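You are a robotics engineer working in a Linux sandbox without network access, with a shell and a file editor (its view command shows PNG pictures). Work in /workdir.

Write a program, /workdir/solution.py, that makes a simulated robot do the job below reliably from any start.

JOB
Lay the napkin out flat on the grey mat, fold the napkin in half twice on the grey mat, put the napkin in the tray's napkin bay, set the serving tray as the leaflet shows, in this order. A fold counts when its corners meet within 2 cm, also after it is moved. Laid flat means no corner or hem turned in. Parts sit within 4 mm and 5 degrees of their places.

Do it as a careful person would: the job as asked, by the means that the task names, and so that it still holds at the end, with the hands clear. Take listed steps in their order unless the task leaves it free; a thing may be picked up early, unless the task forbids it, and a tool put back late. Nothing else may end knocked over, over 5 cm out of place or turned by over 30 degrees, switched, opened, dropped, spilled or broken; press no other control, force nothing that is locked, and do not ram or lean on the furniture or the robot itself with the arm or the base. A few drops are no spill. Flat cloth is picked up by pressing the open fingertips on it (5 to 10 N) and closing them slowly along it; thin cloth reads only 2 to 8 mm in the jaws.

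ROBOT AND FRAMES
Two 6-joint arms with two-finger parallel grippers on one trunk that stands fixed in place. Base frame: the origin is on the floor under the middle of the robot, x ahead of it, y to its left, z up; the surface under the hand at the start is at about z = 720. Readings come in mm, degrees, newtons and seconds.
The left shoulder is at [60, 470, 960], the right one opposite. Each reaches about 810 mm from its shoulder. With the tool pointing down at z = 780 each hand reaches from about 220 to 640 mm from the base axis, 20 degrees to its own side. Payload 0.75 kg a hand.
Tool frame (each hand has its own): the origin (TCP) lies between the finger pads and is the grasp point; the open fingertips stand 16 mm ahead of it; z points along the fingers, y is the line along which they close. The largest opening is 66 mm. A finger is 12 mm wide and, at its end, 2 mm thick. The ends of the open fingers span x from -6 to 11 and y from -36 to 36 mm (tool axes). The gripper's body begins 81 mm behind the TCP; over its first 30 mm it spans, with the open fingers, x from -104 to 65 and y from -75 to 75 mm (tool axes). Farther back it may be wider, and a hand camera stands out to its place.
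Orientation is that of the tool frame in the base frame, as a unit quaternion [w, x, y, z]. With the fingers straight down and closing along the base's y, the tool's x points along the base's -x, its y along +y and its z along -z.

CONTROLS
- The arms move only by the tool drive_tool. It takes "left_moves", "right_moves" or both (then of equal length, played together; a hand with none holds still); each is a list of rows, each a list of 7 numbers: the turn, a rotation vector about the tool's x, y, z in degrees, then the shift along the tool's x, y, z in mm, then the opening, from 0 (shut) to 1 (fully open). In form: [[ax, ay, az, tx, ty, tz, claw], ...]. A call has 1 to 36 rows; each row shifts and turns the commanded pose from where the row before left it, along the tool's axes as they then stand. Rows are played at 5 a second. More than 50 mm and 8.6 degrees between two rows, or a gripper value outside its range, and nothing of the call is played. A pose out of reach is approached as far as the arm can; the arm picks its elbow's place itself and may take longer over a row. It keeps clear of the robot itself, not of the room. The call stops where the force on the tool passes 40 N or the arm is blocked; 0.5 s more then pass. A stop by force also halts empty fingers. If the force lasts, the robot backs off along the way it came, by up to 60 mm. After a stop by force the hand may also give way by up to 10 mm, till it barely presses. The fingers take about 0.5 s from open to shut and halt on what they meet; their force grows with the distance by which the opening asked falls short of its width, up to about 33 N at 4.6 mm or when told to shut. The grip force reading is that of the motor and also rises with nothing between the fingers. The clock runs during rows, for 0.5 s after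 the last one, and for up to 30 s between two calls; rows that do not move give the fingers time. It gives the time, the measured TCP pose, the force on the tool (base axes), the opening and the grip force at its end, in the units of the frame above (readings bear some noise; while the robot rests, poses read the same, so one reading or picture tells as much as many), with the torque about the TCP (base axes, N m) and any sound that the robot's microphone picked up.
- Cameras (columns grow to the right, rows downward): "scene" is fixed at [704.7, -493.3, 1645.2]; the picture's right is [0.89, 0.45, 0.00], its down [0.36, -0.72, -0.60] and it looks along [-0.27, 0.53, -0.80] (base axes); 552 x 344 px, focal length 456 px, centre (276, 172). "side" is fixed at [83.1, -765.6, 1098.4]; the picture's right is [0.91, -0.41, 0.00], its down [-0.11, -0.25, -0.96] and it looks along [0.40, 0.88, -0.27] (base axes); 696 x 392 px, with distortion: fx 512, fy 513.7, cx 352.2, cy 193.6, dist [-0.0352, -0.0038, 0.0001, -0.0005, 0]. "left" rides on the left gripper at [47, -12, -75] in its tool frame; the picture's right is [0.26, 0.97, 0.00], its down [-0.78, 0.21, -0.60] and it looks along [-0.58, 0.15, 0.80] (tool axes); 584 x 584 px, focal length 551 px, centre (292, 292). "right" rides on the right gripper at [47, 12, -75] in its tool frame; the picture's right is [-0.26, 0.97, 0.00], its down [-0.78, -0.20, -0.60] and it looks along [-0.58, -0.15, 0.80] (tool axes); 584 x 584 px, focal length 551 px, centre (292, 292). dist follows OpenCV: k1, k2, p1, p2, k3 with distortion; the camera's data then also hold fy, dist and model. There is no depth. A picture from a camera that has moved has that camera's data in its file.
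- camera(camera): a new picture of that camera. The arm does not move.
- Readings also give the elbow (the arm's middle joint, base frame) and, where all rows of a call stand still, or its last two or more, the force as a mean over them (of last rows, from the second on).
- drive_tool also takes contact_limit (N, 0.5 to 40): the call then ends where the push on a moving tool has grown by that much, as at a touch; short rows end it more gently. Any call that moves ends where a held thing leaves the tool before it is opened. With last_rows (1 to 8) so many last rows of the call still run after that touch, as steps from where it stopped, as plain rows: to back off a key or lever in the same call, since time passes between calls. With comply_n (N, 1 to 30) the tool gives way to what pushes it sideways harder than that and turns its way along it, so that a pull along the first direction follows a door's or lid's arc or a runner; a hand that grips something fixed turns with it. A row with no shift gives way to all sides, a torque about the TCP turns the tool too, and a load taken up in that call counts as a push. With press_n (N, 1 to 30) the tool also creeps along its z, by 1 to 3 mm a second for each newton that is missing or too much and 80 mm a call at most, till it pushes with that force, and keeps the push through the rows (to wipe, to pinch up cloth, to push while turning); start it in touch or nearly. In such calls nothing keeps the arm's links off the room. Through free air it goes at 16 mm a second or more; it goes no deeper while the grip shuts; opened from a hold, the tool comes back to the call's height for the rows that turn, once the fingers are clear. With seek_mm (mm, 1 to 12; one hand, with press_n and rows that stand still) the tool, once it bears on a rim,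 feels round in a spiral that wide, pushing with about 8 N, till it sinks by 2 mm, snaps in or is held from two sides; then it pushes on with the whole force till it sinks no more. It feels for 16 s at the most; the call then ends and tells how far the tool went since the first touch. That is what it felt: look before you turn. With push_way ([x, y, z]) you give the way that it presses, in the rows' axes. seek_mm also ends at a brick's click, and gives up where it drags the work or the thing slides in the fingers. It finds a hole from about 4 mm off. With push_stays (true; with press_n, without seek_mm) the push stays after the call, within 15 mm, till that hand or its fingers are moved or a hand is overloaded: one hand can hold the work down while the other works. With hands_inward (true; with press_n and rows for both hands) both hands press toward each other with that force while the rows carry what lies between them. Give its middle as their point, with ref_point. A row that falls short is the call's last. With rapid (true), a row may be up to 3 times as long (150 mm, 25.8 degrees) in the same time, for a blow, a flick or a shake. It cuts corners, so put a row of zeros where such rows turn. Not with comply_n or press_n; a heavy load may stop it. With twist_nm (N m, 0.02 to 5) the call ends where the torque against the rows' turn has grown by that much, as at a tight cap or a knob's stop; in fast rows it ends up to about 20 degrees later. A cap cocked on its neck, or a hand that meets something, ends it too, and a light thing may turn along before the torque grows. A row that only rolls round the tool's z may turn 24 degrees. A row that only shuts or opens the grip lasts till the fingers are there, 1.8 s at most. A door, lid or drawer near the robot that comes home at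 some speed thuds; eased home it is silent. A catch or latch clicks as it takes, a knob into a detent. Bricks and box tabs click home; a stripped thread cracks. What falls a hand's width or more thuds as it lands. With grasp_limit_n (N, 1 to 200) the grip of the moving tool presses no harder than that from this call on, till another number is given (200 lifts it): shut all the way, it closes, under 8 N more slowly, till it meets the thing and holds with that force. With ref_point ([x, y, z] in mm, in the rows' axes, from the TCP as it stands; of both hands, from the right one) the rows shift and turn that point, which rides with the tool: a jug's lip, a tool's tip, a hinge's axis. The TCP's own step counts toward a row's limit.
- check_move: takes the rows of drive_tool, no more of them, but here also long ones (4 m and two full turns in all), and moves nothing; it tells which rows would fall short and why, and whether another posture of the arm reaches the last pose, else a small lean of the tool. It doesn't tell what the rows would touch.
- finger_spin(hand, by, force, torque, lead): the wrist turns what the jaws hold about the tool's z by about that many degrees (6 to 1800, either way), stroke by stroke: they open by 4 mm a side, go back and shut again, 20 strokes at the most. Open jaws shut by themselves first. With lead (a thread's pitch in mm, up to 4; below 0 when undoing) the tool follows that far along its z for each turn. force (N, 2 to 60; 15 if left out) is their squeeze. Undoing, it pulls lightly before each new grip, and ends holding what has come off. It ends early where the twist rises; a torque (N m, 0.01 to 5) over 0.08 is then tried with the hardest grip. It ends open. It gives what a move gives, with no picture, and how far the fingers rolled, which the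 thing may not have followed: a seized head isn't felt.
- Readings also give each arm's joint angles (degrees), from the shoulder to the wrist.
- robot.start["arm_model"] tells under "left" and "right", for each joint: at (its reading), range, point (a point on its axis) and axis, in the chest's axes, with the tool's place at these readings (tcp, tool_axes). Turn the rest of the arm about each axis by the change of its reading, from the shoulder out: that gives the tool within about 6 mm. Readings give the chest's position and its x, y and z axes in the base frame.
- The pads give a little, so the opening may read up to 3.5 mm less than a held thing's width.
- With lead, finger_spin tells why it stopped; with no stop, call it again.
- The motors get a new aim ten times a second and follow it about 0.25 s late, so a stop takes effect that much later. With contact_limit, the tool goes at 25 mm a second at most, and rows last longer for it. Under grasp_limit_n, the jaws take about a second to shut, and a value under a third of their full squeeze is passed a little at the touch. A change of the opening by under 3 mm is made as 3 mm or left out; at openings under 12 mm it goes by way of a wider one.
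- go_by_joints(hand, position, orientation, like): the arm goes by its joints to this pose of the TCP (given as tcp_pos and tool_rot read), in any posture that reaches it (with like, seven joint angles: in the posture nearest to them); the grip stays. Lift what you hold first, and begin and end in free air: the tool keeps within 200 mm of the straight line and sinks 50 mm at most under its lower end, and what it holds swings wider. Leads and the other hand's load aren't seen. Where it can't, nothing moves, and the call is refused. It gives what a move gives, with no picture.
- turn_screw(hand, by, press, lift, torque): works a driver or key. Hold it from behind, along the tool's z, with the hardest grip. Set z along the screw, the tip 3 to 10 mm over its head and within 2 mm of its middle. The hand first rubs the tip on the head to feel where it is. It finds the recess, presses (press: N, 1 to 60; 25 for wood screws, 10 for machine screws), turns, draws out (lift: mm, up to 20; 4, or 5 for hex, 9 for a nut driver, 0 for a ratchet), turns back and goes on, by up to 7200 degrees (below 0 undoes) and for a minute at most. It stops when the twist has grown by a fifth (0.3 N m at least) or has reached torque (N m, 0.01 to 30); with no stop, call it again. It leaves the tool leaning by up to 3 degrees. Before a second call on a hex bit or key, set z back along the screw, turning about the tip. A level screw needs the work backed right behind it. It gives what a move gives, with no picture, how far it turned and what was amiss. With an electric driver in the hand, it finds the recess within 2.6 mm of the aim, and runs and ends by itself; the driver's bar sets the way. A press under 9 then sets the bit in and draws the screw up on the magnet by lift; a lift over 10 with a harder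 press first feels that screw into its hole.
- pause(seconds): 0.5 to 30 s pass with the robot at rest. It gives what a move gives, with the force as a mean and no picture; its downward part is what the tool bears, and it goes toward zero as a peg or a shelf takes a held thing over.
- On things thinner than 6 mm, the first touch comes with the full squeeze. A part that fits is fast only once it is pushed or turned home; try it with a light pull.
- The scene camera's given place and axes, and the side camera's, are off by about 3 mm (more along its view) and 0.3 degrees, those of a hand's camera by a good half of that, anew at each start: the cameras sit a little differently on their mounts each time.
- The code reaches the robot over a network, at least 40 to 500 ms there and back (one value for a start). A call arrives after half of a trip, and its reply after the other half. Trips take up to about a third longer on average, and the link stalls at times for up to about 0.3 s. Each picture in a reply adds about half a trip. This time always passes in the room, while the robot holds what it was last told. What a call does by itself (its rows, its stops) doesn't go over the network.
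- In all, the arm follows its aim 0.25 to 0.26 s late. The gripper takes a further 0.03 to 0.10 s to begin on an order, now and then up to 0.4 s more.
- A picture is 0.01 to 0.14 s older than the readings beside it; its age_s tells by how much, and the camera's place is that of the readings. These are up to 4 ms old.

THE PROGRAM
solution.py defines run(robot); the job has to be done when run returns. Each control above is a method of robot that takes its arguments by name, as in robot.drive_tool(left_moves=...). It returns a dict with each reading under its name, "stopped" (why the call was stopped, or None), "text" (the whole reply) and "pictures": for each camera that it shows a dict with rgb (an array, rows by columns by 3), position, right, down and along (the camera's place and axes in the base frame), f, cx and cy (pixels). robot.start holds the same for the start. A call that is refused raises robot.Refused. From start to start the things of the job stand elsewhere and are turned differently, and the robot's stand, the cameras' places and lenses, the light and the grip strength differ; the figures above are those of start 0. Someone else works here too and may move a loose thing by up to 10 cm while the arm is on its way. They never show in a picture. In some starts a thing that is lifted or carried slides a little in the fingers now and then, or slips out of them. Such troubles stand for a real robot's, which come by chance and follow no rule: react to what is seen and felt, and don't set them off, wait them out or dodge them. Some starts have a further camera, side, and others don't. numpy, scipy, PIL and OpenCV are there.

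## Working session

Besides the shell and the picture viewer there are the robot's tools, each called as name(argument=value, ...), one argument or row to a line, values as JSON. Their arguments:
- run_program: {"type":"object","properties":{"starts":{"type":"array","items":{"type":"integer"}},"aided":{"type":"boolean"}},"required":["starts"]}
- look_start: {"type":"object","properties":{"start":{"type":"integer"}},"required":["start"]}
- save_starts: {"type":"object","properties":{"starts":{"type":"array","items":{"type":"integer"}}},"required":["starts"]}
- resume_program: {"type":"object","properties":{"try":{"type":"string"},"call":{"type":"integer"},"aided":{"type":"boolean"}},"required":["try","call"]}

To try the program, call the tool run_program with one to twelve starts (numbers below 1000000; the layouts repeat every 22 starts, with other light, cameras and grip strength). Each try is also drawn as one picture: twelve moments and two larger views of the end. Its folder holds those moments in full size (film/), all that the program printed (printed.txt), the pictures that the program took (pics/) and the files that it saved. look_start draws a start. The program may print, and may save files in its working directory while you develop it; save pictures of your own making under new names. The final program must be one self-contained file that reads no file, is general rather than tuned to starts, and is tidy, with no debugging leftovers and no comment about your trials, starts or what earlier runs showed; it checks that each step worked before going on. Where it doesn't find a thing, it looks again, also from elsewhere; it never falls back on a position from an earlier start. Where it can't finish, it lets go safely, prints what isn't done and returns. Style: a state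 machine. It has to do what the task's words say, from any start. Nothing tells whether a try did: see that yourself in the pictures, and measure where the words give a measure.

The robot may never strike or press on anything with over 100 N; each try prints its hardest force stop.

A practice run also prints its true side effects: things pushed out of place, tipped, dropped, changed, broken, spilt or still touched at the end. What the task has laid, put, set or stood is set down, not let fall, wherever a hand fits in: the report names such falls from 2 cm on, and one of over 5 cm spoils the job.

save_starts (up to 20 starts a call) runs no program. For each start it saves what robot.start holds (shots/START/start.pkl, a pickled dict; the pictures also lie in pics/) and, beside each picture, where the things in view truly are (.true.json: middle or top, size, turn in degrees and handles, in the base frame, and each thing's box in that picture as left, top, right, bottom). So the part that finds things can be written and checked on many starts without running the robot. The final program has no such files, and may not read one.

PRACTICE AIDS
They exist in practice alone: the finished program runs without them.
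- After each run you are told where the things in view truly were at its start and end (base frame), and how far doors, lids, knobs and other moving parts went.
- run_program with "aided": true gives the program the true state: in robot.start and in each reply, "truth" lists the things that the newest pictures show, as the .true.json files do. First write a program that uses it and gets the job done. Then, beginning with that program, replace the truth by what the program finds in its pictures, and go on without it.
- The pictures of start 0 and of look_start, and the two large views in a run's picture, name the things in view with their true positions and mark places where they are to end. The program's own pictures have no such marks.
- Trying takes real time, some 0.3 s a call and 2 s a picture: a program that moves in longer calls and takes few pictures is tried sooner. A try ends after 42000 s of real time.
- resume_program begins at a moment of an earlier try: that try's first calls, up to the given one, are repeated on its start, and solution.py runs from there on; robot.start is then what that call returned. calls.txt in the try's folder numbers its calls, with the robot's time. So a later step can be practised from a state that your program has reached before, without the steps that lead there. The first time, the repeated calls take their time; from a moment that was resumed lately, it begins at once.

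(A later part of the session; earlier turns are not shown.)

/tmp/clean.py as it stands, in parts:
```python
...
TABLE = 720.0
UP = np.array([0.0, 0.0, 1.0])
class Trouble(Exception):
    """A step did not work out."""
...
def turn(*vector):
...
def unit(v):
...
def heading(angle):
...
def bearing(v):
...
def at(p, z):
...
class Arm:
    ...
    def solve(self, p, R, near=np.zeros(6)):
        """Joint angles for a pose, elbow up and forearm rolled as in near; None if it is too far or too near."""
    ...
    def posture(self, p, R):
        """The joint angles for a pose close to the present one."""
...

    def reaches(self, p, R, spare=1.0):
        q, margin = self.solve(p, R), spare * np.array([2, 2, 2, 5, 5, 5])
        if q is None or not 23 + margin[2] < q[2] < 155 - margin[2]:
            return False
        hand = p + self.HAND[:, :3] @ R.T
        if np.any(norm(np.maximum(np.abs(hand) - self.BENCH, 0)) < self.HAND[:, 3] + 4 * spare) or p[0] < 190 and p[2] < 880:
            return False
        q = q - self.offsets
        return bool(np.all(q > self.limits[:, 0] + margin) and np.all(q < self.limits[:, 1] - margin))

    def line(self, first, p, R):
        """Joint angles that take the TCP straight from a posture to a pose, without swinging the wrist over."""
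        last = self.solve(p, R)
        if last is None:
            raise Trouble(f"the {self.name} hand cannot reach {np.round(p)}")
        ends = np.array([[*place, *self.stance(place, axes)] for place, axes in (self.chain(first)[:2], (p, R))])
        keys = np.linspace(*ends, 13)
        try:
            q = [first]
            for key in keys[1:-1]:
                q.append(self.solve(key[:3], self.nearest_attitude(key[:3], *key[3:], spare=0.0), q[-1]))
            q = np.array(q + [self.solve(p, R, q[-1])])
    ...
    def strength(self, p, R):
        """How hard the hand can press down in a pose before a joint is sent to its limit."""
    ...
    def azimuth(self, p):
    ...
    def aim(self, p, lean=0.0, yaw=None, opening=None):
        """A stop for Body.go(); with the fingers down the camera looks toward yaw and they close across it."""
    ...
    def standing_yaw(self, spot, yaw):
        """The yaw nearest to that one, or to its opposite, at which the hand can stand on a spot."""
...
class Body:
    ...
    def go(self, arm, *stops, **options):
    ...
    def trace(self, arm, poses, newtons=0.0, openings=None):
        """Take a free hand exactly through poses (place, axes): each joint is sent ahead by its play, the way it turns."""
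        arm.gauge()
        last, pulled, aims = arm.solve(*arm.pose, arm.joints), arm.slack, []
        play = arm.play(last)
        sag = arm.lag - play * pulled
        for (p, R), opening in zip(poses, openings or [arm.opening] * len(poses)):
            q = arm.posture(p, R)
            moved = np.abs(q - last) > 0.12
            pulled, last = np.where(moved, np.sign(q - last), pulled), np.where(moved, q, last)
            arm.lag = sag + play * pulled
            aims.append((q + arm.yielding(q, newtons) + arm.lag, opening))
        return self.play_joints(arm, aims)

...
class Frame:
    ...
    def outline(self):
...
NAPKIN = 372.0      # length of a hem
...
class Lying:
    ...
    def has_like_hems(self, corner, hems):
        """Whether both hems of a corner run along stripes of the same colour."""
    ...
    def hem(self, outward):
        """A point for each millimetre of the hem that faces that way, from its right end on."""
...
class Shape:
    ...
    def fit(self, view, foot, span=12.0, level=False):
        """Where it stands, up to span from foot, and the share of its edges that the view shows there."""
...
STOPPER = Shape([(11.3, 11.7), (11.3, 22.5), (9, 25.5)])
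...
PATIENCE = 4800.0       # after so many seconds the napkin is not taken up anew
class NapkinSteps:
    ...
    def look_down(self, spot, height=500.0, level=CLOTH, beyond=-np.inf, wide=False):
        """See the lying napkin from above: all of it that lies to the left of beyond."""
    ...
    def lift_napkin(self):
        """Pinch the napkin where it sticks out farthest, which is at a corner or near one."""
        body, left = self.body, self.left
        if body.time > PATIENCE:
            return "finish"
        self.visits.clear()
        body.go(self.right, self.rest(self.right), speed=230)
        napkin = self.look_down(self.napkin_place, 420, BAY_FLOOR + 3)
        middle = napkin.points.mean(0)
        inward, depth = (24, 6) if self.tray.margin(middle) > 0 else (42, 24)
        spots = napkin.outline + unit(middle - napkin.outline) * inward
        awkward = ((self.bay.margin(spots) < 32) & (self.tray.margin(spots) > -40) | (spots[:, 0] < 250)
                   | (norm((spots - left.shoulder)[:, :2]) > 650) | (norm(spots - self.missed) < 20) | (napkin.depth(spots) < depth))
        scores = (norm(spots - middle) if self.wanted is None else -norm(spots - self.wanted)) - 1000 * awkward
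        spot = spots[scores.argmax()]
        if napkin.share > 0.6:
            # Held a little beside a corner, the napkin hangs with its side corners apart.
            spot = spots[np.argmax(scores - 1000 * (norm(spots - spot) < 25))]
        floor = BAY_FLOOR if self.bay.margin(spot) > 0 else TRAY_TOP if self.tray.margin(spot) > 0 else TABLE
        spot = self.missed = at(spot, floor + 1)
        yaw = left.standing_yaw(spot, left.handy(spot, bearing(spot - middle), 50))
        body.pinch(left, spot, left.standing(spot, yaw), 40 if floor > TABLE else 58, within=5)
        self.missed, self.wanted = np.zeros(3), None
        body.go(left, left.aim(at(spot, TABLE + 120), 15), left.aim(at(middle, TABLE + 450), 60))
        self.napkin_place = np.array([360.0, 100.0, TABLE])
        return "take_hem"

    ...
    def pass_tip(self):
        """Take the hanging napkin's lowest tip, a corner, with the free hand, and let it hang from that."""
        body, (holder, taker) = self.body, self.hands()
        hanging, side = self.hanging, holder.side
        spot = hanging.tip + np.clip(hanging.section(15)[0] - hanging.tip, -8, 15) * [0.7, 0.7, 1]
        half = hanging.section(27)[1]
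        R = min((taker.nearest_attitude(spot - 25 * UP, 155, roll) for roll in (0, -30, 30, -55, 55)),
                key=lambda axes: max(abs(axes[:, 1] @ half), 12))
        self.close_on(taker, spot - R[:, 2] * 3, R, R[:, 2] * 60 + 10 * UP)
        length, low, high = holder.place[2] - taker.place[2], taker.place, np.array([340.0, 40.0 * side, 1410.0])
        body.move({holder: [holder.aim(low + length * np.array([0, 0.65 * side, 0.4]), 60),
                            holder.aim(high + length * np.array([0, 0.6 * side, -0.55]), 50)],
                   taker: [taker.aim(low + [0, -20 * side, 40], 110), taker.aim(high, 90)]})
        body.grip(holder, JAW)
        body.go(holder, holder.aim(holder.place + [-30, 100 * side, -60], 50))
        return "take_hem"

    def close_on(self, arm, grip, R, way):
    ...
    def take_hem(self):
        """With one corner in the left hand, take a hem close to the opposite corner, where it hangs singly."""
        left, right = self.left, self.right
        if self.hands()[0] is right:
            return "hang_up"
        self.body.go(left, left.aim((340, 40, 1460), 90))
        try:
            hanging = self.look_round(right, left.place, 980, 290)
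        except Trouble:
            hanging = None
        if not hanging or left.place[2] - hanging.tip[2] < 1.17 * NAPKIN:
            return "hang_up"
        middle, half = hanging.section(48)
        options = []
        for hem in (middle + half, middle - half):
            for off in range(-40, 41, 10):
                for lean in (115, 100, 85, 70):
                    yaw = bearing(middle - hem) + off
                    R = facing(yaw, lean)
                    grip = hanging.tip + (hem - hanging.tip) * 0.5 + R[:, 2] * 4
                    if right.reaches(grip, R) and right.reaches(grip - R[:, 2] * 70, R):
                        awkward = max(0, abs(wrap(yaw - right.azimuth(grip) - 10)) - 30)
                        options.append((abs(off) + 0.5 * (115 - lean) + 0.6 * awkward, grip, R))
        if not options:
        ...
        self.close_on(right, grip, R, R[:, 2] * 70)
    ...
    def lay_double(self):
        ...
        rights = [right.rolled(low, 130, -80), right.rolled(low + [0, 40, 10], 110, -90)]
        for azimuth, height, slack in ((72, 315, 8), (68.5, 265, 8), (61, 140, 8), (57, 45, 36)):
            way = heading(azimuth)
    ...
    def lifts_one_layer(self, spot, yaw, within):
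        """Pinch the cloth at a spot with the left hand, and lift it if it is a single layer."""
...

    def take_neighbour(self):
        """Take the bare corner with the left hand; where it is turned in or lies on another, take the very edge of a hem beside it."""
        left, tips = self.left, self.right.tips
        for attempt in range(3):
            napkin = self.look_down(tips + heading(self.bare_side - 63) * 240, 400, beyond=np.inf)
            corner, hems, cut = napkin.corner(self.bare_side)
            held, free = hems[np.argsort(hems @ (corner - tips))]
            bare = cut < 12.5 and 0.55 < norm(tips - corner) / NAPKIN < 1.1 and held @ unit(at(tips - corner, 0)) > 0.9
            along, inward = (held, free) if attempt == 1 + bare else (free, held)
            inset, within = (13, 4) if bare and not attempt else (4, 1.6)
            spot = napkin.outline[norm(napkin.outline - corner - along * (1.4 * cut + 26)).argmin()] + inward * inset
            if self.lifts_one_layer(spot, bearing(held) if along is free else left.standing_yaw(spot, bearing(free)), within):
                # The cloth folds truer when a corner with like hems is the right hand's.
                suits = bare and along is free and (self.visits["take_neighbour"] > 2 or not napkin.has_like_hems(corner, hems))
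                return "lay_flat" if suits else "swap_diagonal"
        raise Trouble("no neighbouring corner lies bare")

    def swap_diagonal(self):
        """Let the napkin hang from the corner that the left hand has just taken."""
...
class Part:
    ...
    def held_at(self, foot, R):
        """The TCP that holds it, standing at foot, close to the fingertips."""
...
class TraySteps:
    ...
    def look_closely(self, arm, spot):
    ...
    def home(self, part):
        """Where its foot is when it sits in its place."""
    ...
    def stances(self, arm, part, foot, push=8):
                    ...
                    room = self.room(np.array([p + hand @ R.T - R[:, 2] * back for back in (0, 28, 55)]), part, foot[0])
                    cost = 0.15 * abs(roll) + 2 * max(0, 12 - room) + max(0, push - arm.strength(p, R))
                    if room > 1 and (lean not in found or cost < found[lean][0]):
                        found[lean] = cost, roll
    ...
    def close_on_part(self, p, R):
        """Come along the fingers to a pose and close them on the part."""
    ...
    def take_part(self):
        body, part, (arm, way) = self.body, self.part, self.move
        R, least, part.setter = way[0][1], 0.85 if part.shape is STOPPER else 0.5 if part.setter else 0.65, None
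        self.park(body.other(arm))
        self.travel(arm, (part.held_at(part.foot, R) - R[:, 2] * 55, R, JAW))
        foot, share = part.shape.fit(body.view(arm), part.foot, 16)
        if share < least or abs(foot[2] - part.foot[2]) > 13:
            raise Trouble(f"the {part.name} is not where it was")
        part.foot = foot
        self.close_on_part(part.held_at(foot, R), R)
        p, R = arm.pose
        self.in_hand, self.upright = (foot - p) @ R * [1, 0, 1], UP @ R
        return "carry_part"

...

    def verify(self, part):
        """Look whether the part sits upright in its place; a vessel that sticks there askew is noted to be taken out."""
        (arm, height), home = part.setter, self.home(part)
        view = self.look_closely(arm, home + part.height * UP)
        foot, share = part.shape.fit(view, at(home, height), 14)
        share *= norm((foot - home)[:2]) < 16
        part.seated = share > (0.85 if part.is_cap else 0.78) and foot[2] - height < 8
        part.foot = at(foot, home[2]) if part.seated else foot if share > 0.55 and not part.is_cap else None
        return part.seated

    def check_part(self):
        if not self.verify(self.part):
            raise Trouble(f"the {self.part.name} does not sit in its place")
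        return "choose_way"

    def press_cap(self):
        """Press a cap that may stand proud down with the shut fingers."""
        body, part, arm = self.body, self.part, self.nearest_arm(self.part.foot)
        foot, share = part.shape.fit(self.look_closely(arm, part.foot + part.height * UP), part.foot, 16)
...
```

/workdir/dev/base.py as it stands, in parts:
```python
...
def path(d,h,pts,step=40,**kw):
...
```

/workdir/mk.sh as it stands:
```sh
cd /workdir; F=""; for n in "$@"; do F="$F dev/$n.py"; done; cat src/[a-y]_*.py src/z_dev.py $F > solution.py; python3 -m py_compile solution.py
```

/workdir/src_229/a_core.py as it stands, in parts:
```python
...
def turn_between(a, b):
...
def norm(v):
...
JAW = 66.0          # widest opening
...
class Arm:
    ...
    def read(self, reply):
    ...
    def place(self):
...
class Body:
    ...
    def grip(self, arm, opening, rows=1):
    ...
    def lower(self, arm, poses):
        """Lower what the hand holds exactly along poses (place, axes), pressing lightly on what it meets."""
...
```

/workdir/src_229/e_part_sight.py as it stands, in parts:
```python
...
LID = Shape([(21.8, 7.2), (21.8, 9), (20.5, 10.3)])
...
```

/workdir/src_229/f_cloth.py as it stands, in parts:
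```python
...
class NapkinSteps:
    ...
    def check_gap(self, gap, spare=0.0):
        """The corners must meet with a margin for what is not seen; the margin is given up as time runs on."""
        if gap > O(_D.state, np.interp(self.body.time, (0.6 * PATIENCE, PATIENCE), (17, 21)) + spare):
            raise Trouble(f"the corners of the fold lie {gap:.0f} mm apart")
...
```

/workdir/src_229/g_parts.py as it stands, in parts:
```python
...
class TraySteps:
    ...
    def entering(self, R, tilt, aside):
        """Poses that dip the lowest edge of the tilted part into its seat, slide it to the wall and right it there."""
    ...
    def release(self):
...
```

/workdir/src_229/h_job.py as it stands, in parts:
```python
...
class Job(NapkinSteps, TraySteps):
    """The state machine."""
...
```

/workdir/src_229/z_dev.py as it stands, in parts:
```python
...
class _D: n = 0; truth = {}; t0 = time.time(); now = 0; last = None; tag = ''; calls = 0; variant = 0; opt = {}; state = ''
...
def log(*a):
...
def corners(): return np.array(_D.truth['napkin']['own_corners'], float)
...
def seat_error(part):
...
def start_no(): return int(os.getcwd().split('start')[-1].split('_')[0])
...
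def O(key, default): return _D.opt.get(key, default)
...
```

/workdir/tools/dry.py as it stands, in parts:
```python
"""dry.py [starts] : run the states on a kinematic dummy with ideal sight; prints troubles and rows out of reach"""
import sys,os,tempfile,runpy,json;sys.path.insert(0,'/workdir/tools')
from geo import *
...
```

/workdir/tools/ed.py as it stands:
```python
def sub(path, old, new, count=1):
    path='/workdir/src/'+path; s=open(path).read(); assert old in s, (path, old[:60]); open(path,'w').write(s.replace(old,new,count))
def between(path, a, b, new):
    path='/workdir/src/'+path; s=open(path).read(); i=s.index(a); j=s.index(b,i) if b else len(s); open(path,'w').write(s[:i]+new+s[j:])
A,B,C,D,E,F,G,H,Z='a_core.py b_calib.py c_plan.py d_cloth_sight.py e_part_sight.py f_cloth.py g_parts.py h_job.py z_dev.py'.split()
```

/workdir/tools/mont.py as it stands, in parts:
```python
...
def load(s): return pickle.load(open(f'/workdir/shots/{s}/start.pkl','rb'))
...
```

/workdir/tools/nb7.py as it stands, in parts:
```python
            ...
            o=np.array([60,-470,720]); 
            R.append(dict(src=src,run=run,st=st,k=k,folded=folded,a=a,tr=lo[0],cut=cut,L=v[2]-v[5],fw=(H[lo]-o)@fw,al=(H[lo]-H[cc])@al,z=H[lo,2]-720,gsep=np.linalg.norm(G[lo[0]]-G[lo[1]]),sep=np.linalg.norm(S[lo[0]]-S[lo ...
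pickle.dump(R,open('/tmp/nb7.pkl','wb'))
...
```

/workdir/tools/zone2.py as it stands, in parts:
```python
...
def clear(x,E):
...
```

```bash
cd /workdir; sed -e 's/Hc=H\[cc\]/S=S,lo=lo,cc=cc,Hc=H[cc]/' tools/nb7.py > /tmp/nb7b.py; python3 /tmp/nb7b.py 220 >/dev/null; python3 - <<'E'
import pickle,numpy as np
np.set_printoptions(suppress=True,linewidth=200)
R=pickle.load(open('/tmp/nb7.pkl','rb'))
rows=[]
for r in R:
    S=r['S'];a=S[r['a']];c=S[r['cc']]; u=(a-c)*[1,1,0];u/=np.linalg.norm(u); n=np.array([-u[1],u[0],0])
    o=np.array([60,-470,720]); n=np.array([-np.sin(np.radians(57)),np.cos(np.radians(57)),0])
    d=(S[r['lo']]-o)@n
    rows.append([r['cut'],*d,*np.linalg.norm(S[r['lo']]-a,axis=1),*np.linalg.norm(S[r['lo']]-c,axis=1),*(S[r['lo'],2]-720),*r['z'],*r['fw'],r['src']=='heap'])
A=np.array(rows).round().astype(int); A=A[np.argsort(A[:,0])]
print('cut back0 back1 dA0 dA1 dC0 dC1 z0 z1 hz0 hz1 fw0 fw1 heap'); print(A[A[:,-1]==0][::2]); print(A[A[:,-1]==1][::4])
E
```

```text
cut back0 back1 dA0 dA1 dC0 dC1 z0 z1 hz0 hz1 fw0 fw1 heap
[[  3 193 168 311 304 305 288   1   1  53  65 -18  -3   0]
 [  4 194 141 328 304 273 242   1   2  32  89  -3  -2   0]
 [  4 180  98 329 300 302 244   1   1  44  42   7  52   0]
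 [  4 201 129 359 332 285 242   3   1  47  62 -48  -9   0]
 [  5 192 136 361 338 272 238   3   1  57  98 -28 -15   0]
 [  5 230 108 368 317 298 236   7   1  25 103 -39   4   0]
 [  5 183 157 370 349 299 289   1   1  50  56 -13  -9   0]
 [  5 197 153 332 318 290 246   2  12  46  86 -37 -26   0]
 [  5 132  46 283 339 258 192   1  17  90 193 -11  -8   0]
 [  5 218 156 364 323 301 268   1   1  27  54 -43  -2   0]
 [  6 173 202 363 363 270 300   3   2  72  34 -33 -10   0]
 [  6 129 154 346 341 218 242   4   2  98  66   4   8   0]
 [  6 166 122 313 319 287 239   5   4  65  88  -4  11   0]
 [  6 164 174 310 311 276 288   8   3  63  35  -5  11   0]
 [  6 155 101 339 293 278 271   4   0  72  45  -3  46   0]
 [  6 203 169 354 357 299 264   1   2  28  59 -12 -10   0]
 [  7 163 146 282 287 304 293  11   1  71  83  -1  12   0]
 [  7 163 204 353 324 221 282   8   1  76  30 -47 -33   0]
 [  7 204 131 345 294 298 262   1   7  37  60 -42  24   0]
 [  8 192 129 309 311 285 231   1   1  38  49 -19  17   0]
 [  8 198 156 350 344 282 247   1   2  29  68  -2   0   0]
 [  9 162  47 309 326 252 153  15  43  90 235 -57 -40   0]
 [ 12 148 169 332 365 248 249   5   1  80  66 -36 -33   0]
 [ 14 141 178 342 348 207 244  18   1  98  65 -44 -39   0]
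 [ 15 200 159 353 316 273 260   1   1  35  71 -14  -1   0]
 [ 16 161 114 351 304 251 254   9   0  78  51 -40   8   0]
 [ 17 174 169 347 345 278 280  10   1  51  64 -22 -21   0]
 [ 17 157 142 287 290 313 300   3   1  76  68  -9   7   0]
 [ 17 163 188 343 317 247 285  11  11  62  35 -27 -26   0]
 [ 18 166 194 351 333 254 297  10   3  72  41  -3  -2   0]
 [ 19 154 185 335 318 246 287   4   4  82  45 -30 -30   0]
 [ 19 157 166 360 335 243 270   6   0  72  50 -30 -18   0]
 [ 21  18  18 340 315 129 204  80   1 256 178 -16 -15   0]
 [ 23 168 157 259 327 275 229   5   1  62  46 -14   2   0]
 [ 23 172 197 356 329 244 284   1   1  70  37 -39 -22   0]
 [ 24 113 140 318 313 195 228  18   2 102  80 -15  -3   0]
 [ 24  31  40 341 286 153 227  52   1 223 142  -6  10   0]
 [ 25 128 120 316 293 230 237   1   5  64  68  20  20   0]
 [ 26 155 162 304 332 317 305  15  12  53  47 -18  -6   0]
 [ 26 128 114 278 289 302 286   5   2  57  73  34  35   0]
 [ 26  33  85 318 235 157 258  42   1 238 112   3  22   0]
 [ 27 171 160 264 289 285 257   7   1  58  68 -12 -10   0]
 [ 27 150 116 333 307 242 248  17   0  80  39 -29  13   0]
 [ 27 186 204 351 311 247 288   1   3  64  39 -45 -14   0]
 [ 28 134  81 318 306 255 231   1   1  34  77   7  33   0]
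 [ 28 150 135 315 340 275 246   1   1  47  62   6   9   0]
 [ 28  72  44 306 316 209 195   1   3 119 141   7   8   0]
 [ 28  61  54 273 280 267 259   1   1  65  83  65  74   0]
 [ 29 130 117 320 284 234 253   7   1  92  53   9  24   0]
 [ 29  83  74 293 295 255 250   1   1  73  71  10  22   0]
 [ 29  68  38 238 236 261 256   1   1 121 112  25  60   0]
 [ 30  97  82 275 272 283 276   0   1  84  85  26  39   0]
 [ 30 127 145 305 303 247 259   1   3  65  33   0   5   0]
 [ 30  62  71 300 267 225 251   2   1 164 110  10  32   0]
 [ 30 183 178 365 320 261 285   1   1  59  52 -45 -35   0]
 [ 30 149 156 321 326 274 282   9   1  66  47 -13   5   0]
 [ 31  97  90 311 308 286 283   1   1  62  61  16  19   0]
 [ 34 180 203 349 315 259 307   1   1  73  38 -38 -15   0]
 [ 36  55  39 282 227 226 257   6   1 160 130   5  21   0]]
[[  3 204  62 320 283 298 231   1   1  33  56 -28  42   1]
 [  4 224  92 364 298 292 233   1   1  18  50 -37  35   1]
 [  4 135  55 353 296 204 198   7   1  78  58 -37  50   1]
 [  4 182  64 334 271 288 249   1   1  49  44 -36  60   1]
 [  5 197  61 336 297 297 225   1   1  29  62  -1  53   1]
 [  5 199 121 349 329 261 209   1   0  25  68 -12  17   1]
 [  5 195  65 332 282 298 241   4   1  20  38   7  41   1]
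 [  6 210 101 359 299 298 249   1   1  25  54 -48  37   1]
 [  6 179  64 329 297 292 234   4   1  34  52  23  43   1]
 [  7 180  61 306 280 286 232   4   1  24  48  32  42   1]
 [ 26 190 176 350 303 268 283   1   1  48  47 -34 -14   1]
 [ 30 -33  97 330 280 166 253  62   2 216  45  53  53   1]]
```

```bash
cd /workdir; cat > /tmp/e1.py <<'E'
import sys;sys.path.insert(0,'/workdir/tools')
from ed import *
# reach
sub(A,'''    def reaches(self, p, R, spare=1.0):''','''    def eased(self, p, R):
        """The axes R, leaning out a little more where the arm would otherwise be at full stretch."""
        out = np.cross(heading(self.azimuth(p)), UP)
        for axes in (turn(out * lean) @ R for lean in np.arange(0, 8.1, 0.5)):
            q = self.solve(p, axes)
            if q is not None and q[2] > 23:
                return axes
        return R

    def reaches(self, p, R, spare=1.0):''')
sub(A,'''        last = self.solve(p, R)
        if last is None:''','''        R = self.eased(p, R)
        last = self.solve(p, R)
        if last is None:''')
sub(A,'''            q = arm.posture(p, R)
            moved''','''            q = arm.posture(p, arm.eased(p, R))
            moved''')
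sub(G,'''                    cost = 0.15 * abs(roll) + 2 * max(0, 12 - room) + max(0, push - arm.strength(p, R))
''','''                    stretched = not arm.reaches(p + 8 * heading(arm.azimuth(p)) + 40 * UP, R, 0.3)
                    cost = 0.15 * abs(roll) + 2 * max(0, 12 - room) + max(0, push - arm.strength(p, R)) + 6 * stretched
''')
# cocked caps
sub(G,'''        R, least, part.setter = way[0][1], 0.85 if part.shape is STOPPER else 0.5 if part.setter else 0.65, None
''','''        R, askew, part.setter = way[0][1], bool(part.setter), None
''')
sub(G,'''        if share < least or abs(foot[2] - part.foot[2]) > 13:
            raise Trouble(f"the {part.name} is not where it was")
        part.foot = foot
        self.close_on_part(part.held_at(foot, R), R)
        p, R = arm.pose
        self.in_hand, self.upright = (foot - p) @ R * [1, 0, 1], UP @ R
''','''        if share > (0.85 if part.shape is STOPPER else 0.5 if askew else 0.65) and abs(foot[2] - part.foot[2]) < 13:
            part.foot = foot
        elif not (askew and part.is_cap):
            raise Trouble(f"the {part.name} is not where it was")
        self.close_on_part(part.held_at(part.foot, R), R)
        p, R = arm.pose
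        self.in_hand, self.upright = (part.foot - p) @ R * [1, 0, 1], UP @ R
''')
between(G,'    def verify(self, part):','    def check_part(self):','''    def verify(self, part):
        """Look whether the part sits upright in its place; if it sticks there askew, it is noted to be taken out."""
        (arm, height), home = part.setter, self.home(part)
        view = self.look_closely(arm, home + part.height * UP)
        foot, share = part.shape.fit(view, at(home, height), 14)
        log('   verify', part.name, foot - home, 'proud', round(foot[2] - height, 1), round(share, 2), seat_error(part))  #D
        share *= norm((foot - home)[:2]) < 16
        there, askew = share > 0.55, foot
        if part.is_cap:
            # The rims of a vessel show whole only while nothing covers it.
            vessel, shown = part.seat.shape.fit(view, part.seat.foot + (height - home[2]) * UP, 14)
            there, askew = shown < 0.87, at(home, height + 4)
            log('   vessel', vessel - part.seat.foot, round(shown, 2))  #D
        part.seated = there and share > (0.85 if part.is_cap else 0.78) and foot[2] - height < 8
        part.foot = at(foot, home[2]) if part.seated else askew if there else None
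        return part.seated

''')
# napkin
between(F,'    def take_neighbour(self):','    def swap_diagonal(self):','''    def take_neighbour(self):
        """Take the bare corner with the left hand, just clear of what is turned in; between two layers, by the very edge of a hem."""
        left, tips = self.left, self.right.tips
        for inset, by_free_hem in ((13, True), (5, True), (5, False)):
            napkin = self.look_down(tips + heading(self.bare_side - 63) * 240, 400, beyond=np.inf)
            corner, hems, cut = napkin.corner(self.bare_side)
            held, free = hems[np.argsort(hems @ (corner - tips))]
            log('   corner', corner, 'cut', round(cut), 'apart', round(norm(corner - tips)), round(held @ unit(at(tips - corner, 0)), 2), napkin.has_like_hems(corner, hems))  #D
            along, inward = (free, held) if by_free_hem else (held, free)
            spot = napkin.outline[norm(napkin.outline - corner - along * (1.4 * cut + 26)).argmin()] + inward * inset
            if self.lifts_one_layer(spot, bearing(held) if by_free_hem else left.standing_yaw(spot, bearing(free)), 0.31 * inset):
                beside = cut < 36 and 0.55 < norm(tips - corner) / NAPKIN < 1.1 and held @ unit(at(tips - corner, 0)) > 0.9
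                # The cloth folds truer when a corner with like hems is the right hand's.
                like = cut < 12.5 and napkin.has_like_hems(corner, hems)
                return "lay_flat" if beside and by_free_hem and not like else "swap_diagonal"
        raise Trouble("no neighbouring corner lies bare")

''')
sub(F,'''        self.missed, self.wanted = np.zeros(3), None
        body.go(left, left.aim(at(spot, TABLE + 120)''','''        self.missed, self.wanted, self.hold = np.zeros(3), None, "corner" if napkin.share > 0.9 else "heap"
        body.go(left, left.aim(at(spot, TABLE + 120)''')
sub(F,'''        body.go(holder, holder.aim(holder.place + [-30, 100 * side, -60], 50))
''','''        body.go(holder, holder.aim(holder.place + [-30, 100 * side, -60], 50))
        self.hold = "tip"
''')
sub(F,'''hanging.tip[2] < 1.17 * NAPKIN:''','''hanging.tip[2] < (1.05 if self.hold == "corner" else 1.17) * NAPKIN:''')
sub(F,'''        for azimuth, height, slack in ((72, 315, 8), (68.5, 265, 8), (61, 140, 8), (57, 45, 36)):''','''        for azimuth, height, slack in O('glide', ((72, 315, 8), (68.5, 265, 8), (61, 140, 8), (57, 45, 36))):''')
sub(F,'''np.interp(self.body.time, (0.6 * PATIENCE, PATIENCE), (17, 21))''','''np.interp(self.body.time / PATIENCE, (0.6, 0.95, 1), (17, 20, 24))''')
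E
python3 /tmp/e1.py; cat tools/clean.py; cat tools/dry.py | head -60
```

```text
"""clean.py [out]: the self-contained program"""
import glob,re,sys
s=''.join(open(f).read() for f in sorted(glob.glob('/workdir/src/[a-y]_*.py')))
s=''.join(l for l in s.splitlines(True) if not l.rstrip().endswith('#D'))
while (m:=re.search(r'\bO\([^,]+, ',s)):
    d,i=1,m.end()
    while d: d+={'(':1,')':-1}.get(s[i],0); i+=1
    s=s[:m.start()]+s[m.end():i-1]+s[i:]
s=s.replace('def run(self, state="survey"):\n','def run(self):\n        state = "survey"\n').rstrip()+'\n\n\ndef run(robot):\n    Job(Body(robot)).run()\n'
assert not re.search(r'\b(_D\.|(log|pic|nap|rel|V|peek|show)\()',s.replace('np.log(','')),re.search(r'.*\b(_D\.|(log|pic|nap|rel|V|peek|show)\().*',s.replace('np.log(',''))
compile(s,'s','exec'); open(sys.argv[1] if len(sys.argv)>1 else '/workdir/solution.py','w').write(s); print(len(s.splitlines()),'lines')
"""dry.py [starts] : run the states on a kinematic dummy with ideal sight; prints troubles and rows out of reach"""
import sys,os,tempfile,runpy,json;sys.path.insert(0,'/workdir/tools')
from geo import *
d=tempfile.mkdtemp(suffix='_start0'); os.chdir(d)
G={'__name__':'sol'}; exec(compile(open('/workdir/solution.py').read(),'solution.py','exec'),G); S=types.SimpleNamespace(**G)
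UP=S.UP
class Fake:
    class Refused(Exception): pass
    def __init__(s,no):
        s.start=dict(load(no)); s.st={k:v for k,v in s.start.items() if k not in('pictures','text','arm_model')}
        s.arms={n:S.Arm(n,s.start) for n in('left','right')}; s.pose={n:a.read_pose for n,a in s.arms.items()}; s.said=set(); s.near=1e9; s.track=[]
    def say(s,*a):
        if (S._D.state,a[0],a[1]) not in s.said: s.said.add((S._D.state,a[0],a[1])); print('   ',S._D.state,*a)
    def rep(s): return dict(s.st,stopped=None,text='')
    def drive_tool(s,**kw):
        n_=len(kw.get('left_moves',kw.get('right_moves')))
        for k in range(n_):
          for n,a in s.arms.items():
            if n+'_moves' not in kw: continue
            r=kw[n+'_moves'][k]; P,R=s.pose[n]; q=np.array(s.st[n+'_joint angles'])[a.MOVING]
            if max(np.linalg.norm(r[:3])/8.6,np.linalg.norm(r[3:6])/50)>(3 if kw.get('rapid') else 1): s.say('long row',n,r)
            P=P+R@r[3:6]; R=R@S.turn(r[:3]); s.st[n+'_grip_width']=max(r[6]*66,2.2)
            if not a.reaches(P,R,0): s.say('unreachable',n,P,a.solve(P,R))
            q2=a.solve(P,R,q)
            if q2 is not None:
                if abs(q2-q).max()>30: s.say('jump',n,q,q2)
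                q=q2
            s.pose[n]=(P,R); x,y,z,w=Rot.from_matrix(R).as_quat()
            s.st.update({n+'_tcp_pos':P,n+'_tool_rot':[w,x,y,z],n+'_joint angles':np.insert(q,2,0)})
          B={n:s.balls(n) for n in s.arms}; g=(np.linalg.norm(B['left'][:,None,:3]-B['right'][None,:,:3],axis=-1)-B['left'][:,None,3]-B['right'][None,:,3]).min()
          if g<10: s.say('arms near','',round(g),s.pose['left'][0],s.pose['right'][0])
          for n in B:
              low=(B[n][2:,2]-B[n][2:,3]).min()
              if low<742: s.say('body low',n,round(low),s.pose[n][0])
          s.track.append((S._D.state,B))
        s.st['time']+=0.5+0.2*n_
        return s.rep()
    def balls(s,n):
        a=s.arms[n]; P,R=s.pose[n]; q=np.array(s.st[n+'_joint angles'])[a.MOVING]; pl=a.chain(q)[3]
        H=np.array([[0,0,8,8],[0,0,-40,26],[-30,0,-96,44],[0,0,-96,38],[0,0,-150,35],[0,0,-200,35],[0,60,-96,20],[0,-60,-96,20],[55,-12*a.side,-85,28]],float)
        return np.array([[*(P+R@h[:3]),h[3]] for h in H]+[[*(pl[2]+(pl[3]-pl[2])*t),35] for t in np.linspace(0,1,7)])
    def pause(s,seconds): s.st['time']+=seconds; return s.rep()
    def camera(s,camera): return dict(pictures={camera:s.start['pictures']['left']},text='')
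rng=np.random.default_rng(int(os.environ.get('SEED',0)))
def lying(frame):
    def mosaic(views,images,points):
        u=frame.own(points); m=frame.margin(points)>0
        return np.where(m,0.03+0.1*((np.sin(u[...,0]/S.CHECK*2*np.pi)>0)*1.0+(np.sin(u[...,1]/S.CHECK*2*np.pi)>0)),0).astype(np.float32)
    G['mosaic']=mosaic
class Hang:
    def __init__(s,views,grip):
        s.tip=grip+[*rng.uniform(-55,55,2),-(Hang.L.pop(0) if Hang.L else 490)]; s.sure=True; s.h=S.heading(rng.uniform(0,180))
    def section(s,h): return s.tip+UP*h,s.h*h
G['Hanging']=Hang; G['gaps']=lambda:[0]; G['save_state']=lambda *a:None; G['pickle']=types.SimpleNamespace(dump=lambda *a:None,load=pickle.load)
J=S.Job; look=J.look_down
def look_down(self,spot,*a,**k):
    st=S._D.state; N=S.NAPKIN; F=S.Frame; j=rng.uniform(-10,10,3)*[1,1,0]; y=rng.uniform(-4,4)
    if st=='lift_napkin': f=F(self.napkin_place,0,(160,160))
    elif st=='take_neighbour':
        c=S.at(self.right.tips,720)+S.heading(rng.uniform(105,125))*rng.uniform(180,310); w=S.bearing(self.right.tips-c); f=F(c+S.heading(w+45)*140,w,(198,198))
```

```bash
cd /workdir; python3 - <<'E'
import re,glob,numpy as np
R=[]
for d in sorted(glob.glob('runs/*_start*')):
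    run=int(d.split('/')[-1].split('_')[0])
    if run<195: continue
    try: L=open(d+'/log.txt').read().split('\n')
    except: continue
    for l in L:
        m=re.search(r'verify (\w+ (?:lid|stopper)) \[(.*?)\] proud (\S+) (\S+) .*array\(\[(.*?)\]\), .tilt., ([\d.]+)',l)
        if m: R.append((d[5:],m[1],float(m[3]),float(m[4]),np.array(m[5].split(','),float),float(m[6])))
for kind in('lid','stopper'):
    B=[r for r in R if kind in r[1]]; ok=[r for r in B if r[5]<5 and np.hypot(*r[4][:2])<4]
    print(kind,len(B),len(ok),np.percentile([r[3] for r in ok],[0,1,5,50]),np.percentile([r[2] for r in ok],[0,50,95,99,100]),np.percentile([r[4][2] for r in ok],[0,50,95,100]))
    for r in B:
        if not any(r is o for o in ok) or r[3]<0.88: print('  ',*r)
E
cat runs/229_start1000/printed.txt | tail -22 | cut -c1-150; python3 tools/cp.py 229:1000 "1975<c<2016" 400
```

```text
lid 124 121 [0.9   0.914 0.93  1.   ] [-2.4  0.8  3.1  4.2  5.1] [-7.5 -7.5 -7.5 -7.5]
   214_start49 black lid -3.8 0.79 [-26.  -35.  -32.5] 0.0
   214_start49 black lid -4.6 0.82 [-26.  -35.  -32.5] 0.0
   227_start369 black lid -5.2 0.8 [-240.  -208.   -52.5] 0.0
stopper 45 38 [0.86  0.86  0.877 1.   ] [-8.     4.1    5.845  6.352  6.5  ] [-11.5 -11.5  -9.5  -8.5]
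   214_start49 yellow stopper -2.4 0.86 [  0.    0.  -11.5] 0.0
   214_start49 yellow stopper -3.8 0.86 [  0.    0.  -11.5] 0.0
   215_start458 yellow stopper 1.9 0.94 [-1.  -2.  -8.5] 16.0
   225_start436 yellow stopper 8.7 0.76 [-9.   8.  -1.5] 93.0
   225_start436 yellow stopper 7.9 0.73 [-9.   8.  -1.5] 93.0
   225_start436 yellow stopper -4.9 0.78 [-4.   4.  -1.5] 115.0
   225_start436 yellow stopper -3.8 0.77 [-4.   4.  -1.5] 115.0
   228_start487 yellow stopper 4.4 0.89 [-1.   0.   0.5] 168.0
   228_start487 yellow stopper 3.9 0.86 [-1.   0.   0.5] 168.0
2243 s, check_square: the corners of the fold lie 22 mm apart
2415 s, pass_tip: the fingers missed the hanging napkin
2456 s, pass_tip: the fingers missed the hanging napkin
2497 s, pass_tip: the fingers missed the hanging napkin
2619 s, take_hem: the fingers missed the hanging napkin
3053 s, mark_hem: the fingers did not get hold of the cloth
3098 s, mark_hem: the fingers did not get hold of the cloth
3818 s, check_part: the green lid does not sit in its place
3972 s, choose_way: the green lid is not seen standing where a hand can fetch it
4019 s, choose_way: the green lid is not seen standing where a hand can fetch it
4070 s, choose_way: the green lid is not seen standing where a hand can fetch it
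4121 s, choose_way: the green lid is not seen standing where a hand can fetch it
4173 s, choose_way: the green lid is not seen standing where a hand can fetch it
4224 s, choose_way: the green lid is not seen standing where a hand can fetch it
4275 s, choose_way: the green lid is not seen standing where a hand can fetch it
4327 s, choose_way: the green lid is not seen standing where a hand can fetch it
4378 s, choose_way: the green lid is not seen standing where a hand can fetch it
4429 s, choose_way: the green lid is not seen standing where a hand can fetch it
4480 s, choose_way: the green lid is not seen standing where a hand can fetch it
4532 s, choose_way: the green lid is not seen standing where a hand can fetch it
4584 s, choose_way: the green lid is not seen standing where a hand can fetch it
Not done: the green lid is not in its place.
7
```

View /workdir/view/m.png

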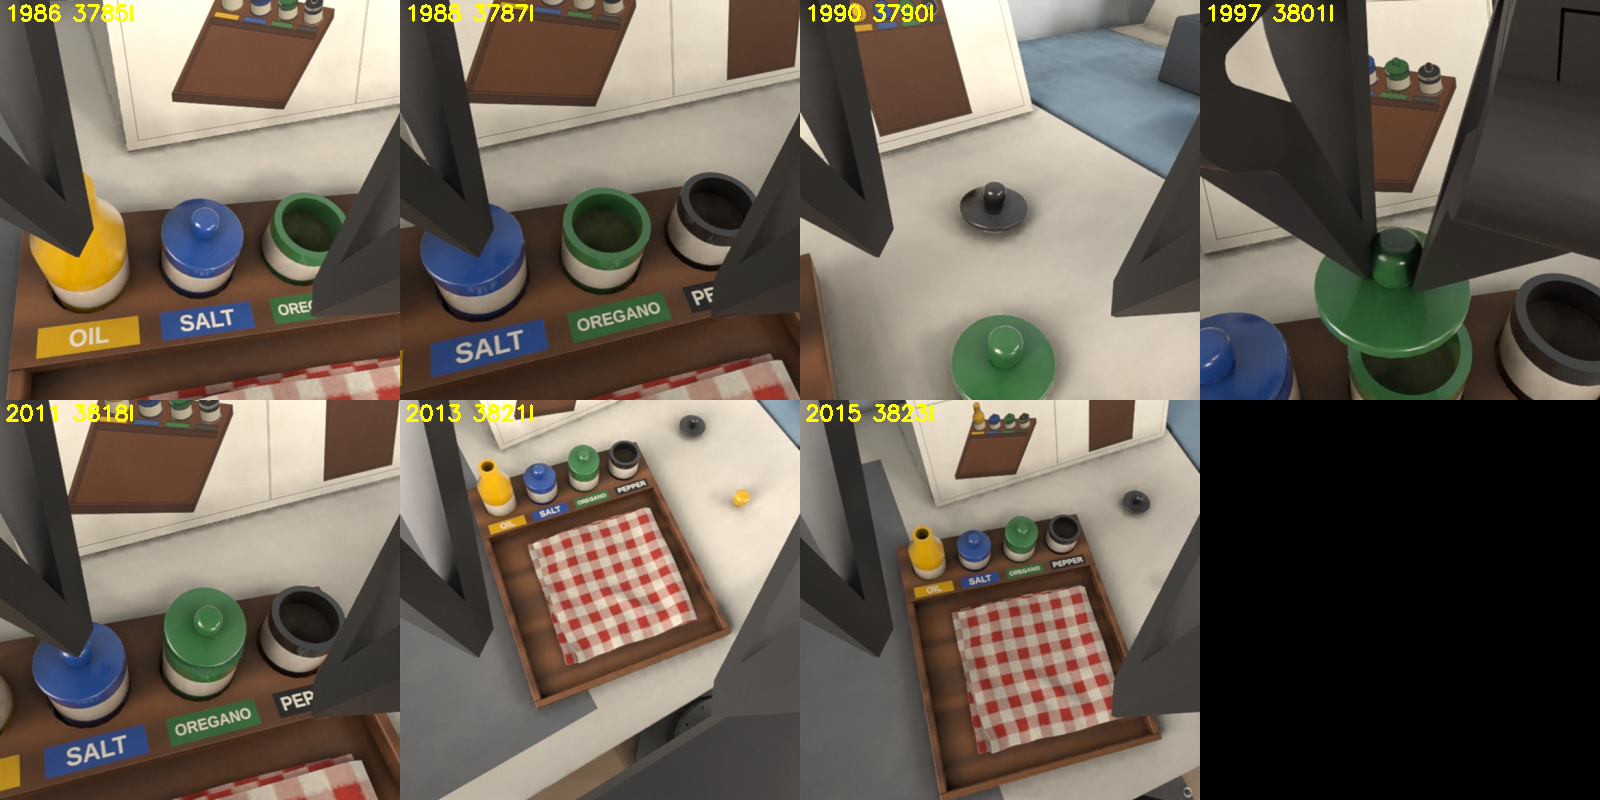

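```bash
cd /workdir; cat > /tmp/e2.py <<'E'
import sys;sys.path.insert(0,'/workdir/tools')
from ed import *
sub(G,'''share > (0.85 if part.is_cap else 0.78) and foot''','''share > {LID: 0.85, STOPPER: 0.82}.get(part.shape, 0.78) and foot''')
E
python3 /tmp/e2.py
cat > dev/n.py <<'E'
GLIDES = [((72, 305, 8), (69.3, 240, 8), (62.4, 218, 8), (58.8, 140, 8), (56.5, 45, 36)),
          ((76.5, 305, 8), (73.8, 238, 8), (65, 215, 8), (60.3, 140, 8), (57, 45, 36))]
_hem, _lift, _seat, _double = Job.take_hem, Job.lift_napkin, Job.seat_part, Job.lay_double
def tray_start(): return start_no() >= 990
def hem(self):
    if tray_start() and time.time() - _D.t0 > 1050 and self.left.holds:
        b, left = self.body, self.left
        spot = at(self.mat.place(-40, 60), TABLE + 480)
        b.go(left, left.aim(spot, 40), left.aim(at(spot + [0, 60, 0], TABLE + 100), 0)); b.grip(left, JAW, 2)
        b.go(left, left.aim(at(left.place, TABLE + 300), 10))
        return 'find_parts'
    if self.hold == 'heap' and not self.red_hems: return 'hang_up'
    return _hem(self)
def double(self):
    _D.opt['glide'] = GLIDES[start_no() % 2]; log('   glide', start_no() % 2, self.hold)
    return _double(self)
_neighbour = Job.take_neighbour
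def neighbour(self):
    """dev: a bare corner is counted and the napkin passed round again"""
    tips = self.right.tips
    napkin = self.look_down(tips + heading(self.bare_side - 63) * 240, 400, beyond=np.inf)
    corner, hems, cut = napkin.corner(self.bare_side)
    state = _neighbour(self); log('   next', state)
    if cut < 12.5 or state != 'lay_flat':
        self.body.grip(self.left, JAW, 2); self.visits.clear()
        self.fallback = 'take_hem'; return 'recover'
    return state
def marked(self):
    log('   FLAT'); self.red_hems = {'x': 1}; self.wanted = self.flat.corners()[0][3]; return 'lift_napkin'
def cocked(self):
    """dev: leave each cap askew once"""
    body, part, (arm, way) = self.body, self.part, self.move
    done = self.__dict__.setdefault('cocked', [])
    if not part.is_cap or part.name in done or part.shape is STOPPER and start_no() % 2: return _seat(self)
    done.append(part.name)
    R = turn_between(way[-1][1] @ self.upright, UP) @ way[-1][1]
    part.setter, part.pressed = (arm, self.goal[2]), False
    aside = heading(90 * (start_no() + len(done))) * (6 if part.shape is LID else 5)
    p, R = self.entering(R, 0, aside)[-1]
    body.lower(arm, [(p + 4 * UP, R)]); self.release()
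    return 'check_part'
if "runs" in os.getcwd(): Job.take_hem, Job.lay_double, Job.take_neighbour, Job.mark_hem, Job.seat_part = hem, double, neighbour, marked, cocked
E
sh mk.sh main n; echo '{"all":{"real":2500},"queue":[]}' > plan.json; sed -n 60,100p tools/dry.py; cd tools; (time python3 dry.py "[3]" '{"until":"spread","glide":[[72,305,8],[69.3,240,8],[62.4,218,8],[58.8,140,8],[56.5,45,36]]}') 2>&1 | tail -12 & python3 dry.py "[3,7]" '{"until":"spread","glide":[[76.5,305,8],[73.8,238,8],[65,215,8],[60.3,140,8],[57,45,36]]}' | tail -14; wait
```

```text
        c=S.at(self.right.tips,720)+S.heading(rng.uniform(105,125))*rng.uniform(180,310); w=S.bearing(self.right.tips-c); f=F(c+S.heading(w+45)*140,w,(198,198))
    elif st=='spread':
        self.n=getattr(self,'n',0)+1; f=F(self.napkin_place+j,(-17 if self.n==1 else -7)+y,(N,N))
    elif st=='pinch_hem': f=F(S.at(self.right.tips,720)+self.crease*(N/2-20),S.bearing(self.crease)-90,(N,N))
    elif st=='settle_strip':
        self.m=getattr(self,'m',0)+1; f=F(self.napkin_place+j,self.napkin_yaw+y*(self.m>1),(N/2,N))
    elif st=='turn_strip': f=F(self.napkin_place+j,self.napkin_yaw+y,(N/2,N))
    elif st=='fold_second': f=F(S.at(self.right.tips,720)+self.crease*40,S.bearing(self.crease),(N/2,N))
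    else: f=F(self.napkin_place+j,self.napkin_yaw+y,(N/2,N/2))
    lying(f); return look(self,spot,*a,**k)
J.look_down=look_down
close=J.look_at_square
def look_closely(self,level):
    lying(S.Frame(self.napkin_place,self.napkin_yaw,(186,186))); H=np.full((93,93),2.)
    if S._D.state=='check_square' and not self.flaps: H[:76,30:50]=15
    G['relief']=lambda *a:H; return close(self,level)
J.look_at_square=look_closely; G['arch_mouth']=lambda v,spot,way:spot; G['red_stripe']=lambda *a:7.4
G['Layers']=lambda v,n,side,reds:types.SimpleNamespace(fit=1.0,bare=np.zeros(2),corner=n.frame.place(*n.frame.size/2*[1,side])); G['find_tray']=lambda v:job.tray
if __name__=='__main__':
  for no in eval(sys.argv[1]):
    Hang.L=[300,300] if no%2 else []; T=truth(no); r=Fake(no); S._D.opt={'troubles':0,**(json.loads(sys.argv[2]) if len(sys.argv)>2 else {})}; job=J(S.dev_body(r)); S._D.begun=0; print('start',no)
    t=T['serving tray']; job.tray=S.Frame(t['centre'],t['yaw']+90,S.TRAY_SIZE); job.mat=S.Frame(T['grey mat'].get('top') or T['grey mat']['centre'],0,S.MAT_SIZE); job.napkin_place=job.tray.place(-30,0)
    G['MOST_TROUBLES']=1; job.run(S._D.opt.get('begin','lift_napkin')); print('    time',round(r.st['time']))
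Not done: the oregano pot is not in its place.
Not done: the pepper pot is not in its place.
Not done: the oil cruet is not in its place.
Not done: the blue lid is not in its place.
Not done: the green lid is not in its place.
Not done: the black lid is not in its place.
Not done: the yellow stopper is not in its place.
    time 637

real	0m8.976s
user	0m8.605s
sys	0m0.131s
Not done: the black lid is not in its place.
Not done: the yellow stopper is not in its place.
    time 640
start 7
Not done: the napkin does not lie folded in its bay.
Not done: the salt pot is not in its place.
Not done: the oregano pot is not in its place.
Not done: the pepper pot is not in its place.
Not done: the oil cruet is not in its place.
Not done: the blue lid is not in its place.
Not done: the green lid is not in its place.
Not done: the black lid is not in its place.
Not done: the yellow stopper is not in its place.
    time 642
```

```bash
cd /workdir/tools; python3 dry.py "[3]" '{"until":"swap_diagonal","glide":[[72,305,8],[69.3,240,8],[62.4,218,8],[58.8,140,8],[56.5,45,36]]}' 2>&1 | grep -v "Not done" & python3 dry.py "[3,7]" '{"until":"swap_diagonal","glide":[[76.5,305,8],[73.8,238,8],[65,215,8],[60.3,140,8],[57,45,36]]}' | grep -v "Not done"; wait
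```

```text
start 3
    time 126
start 3
    time 127
start 7
    time 130
```

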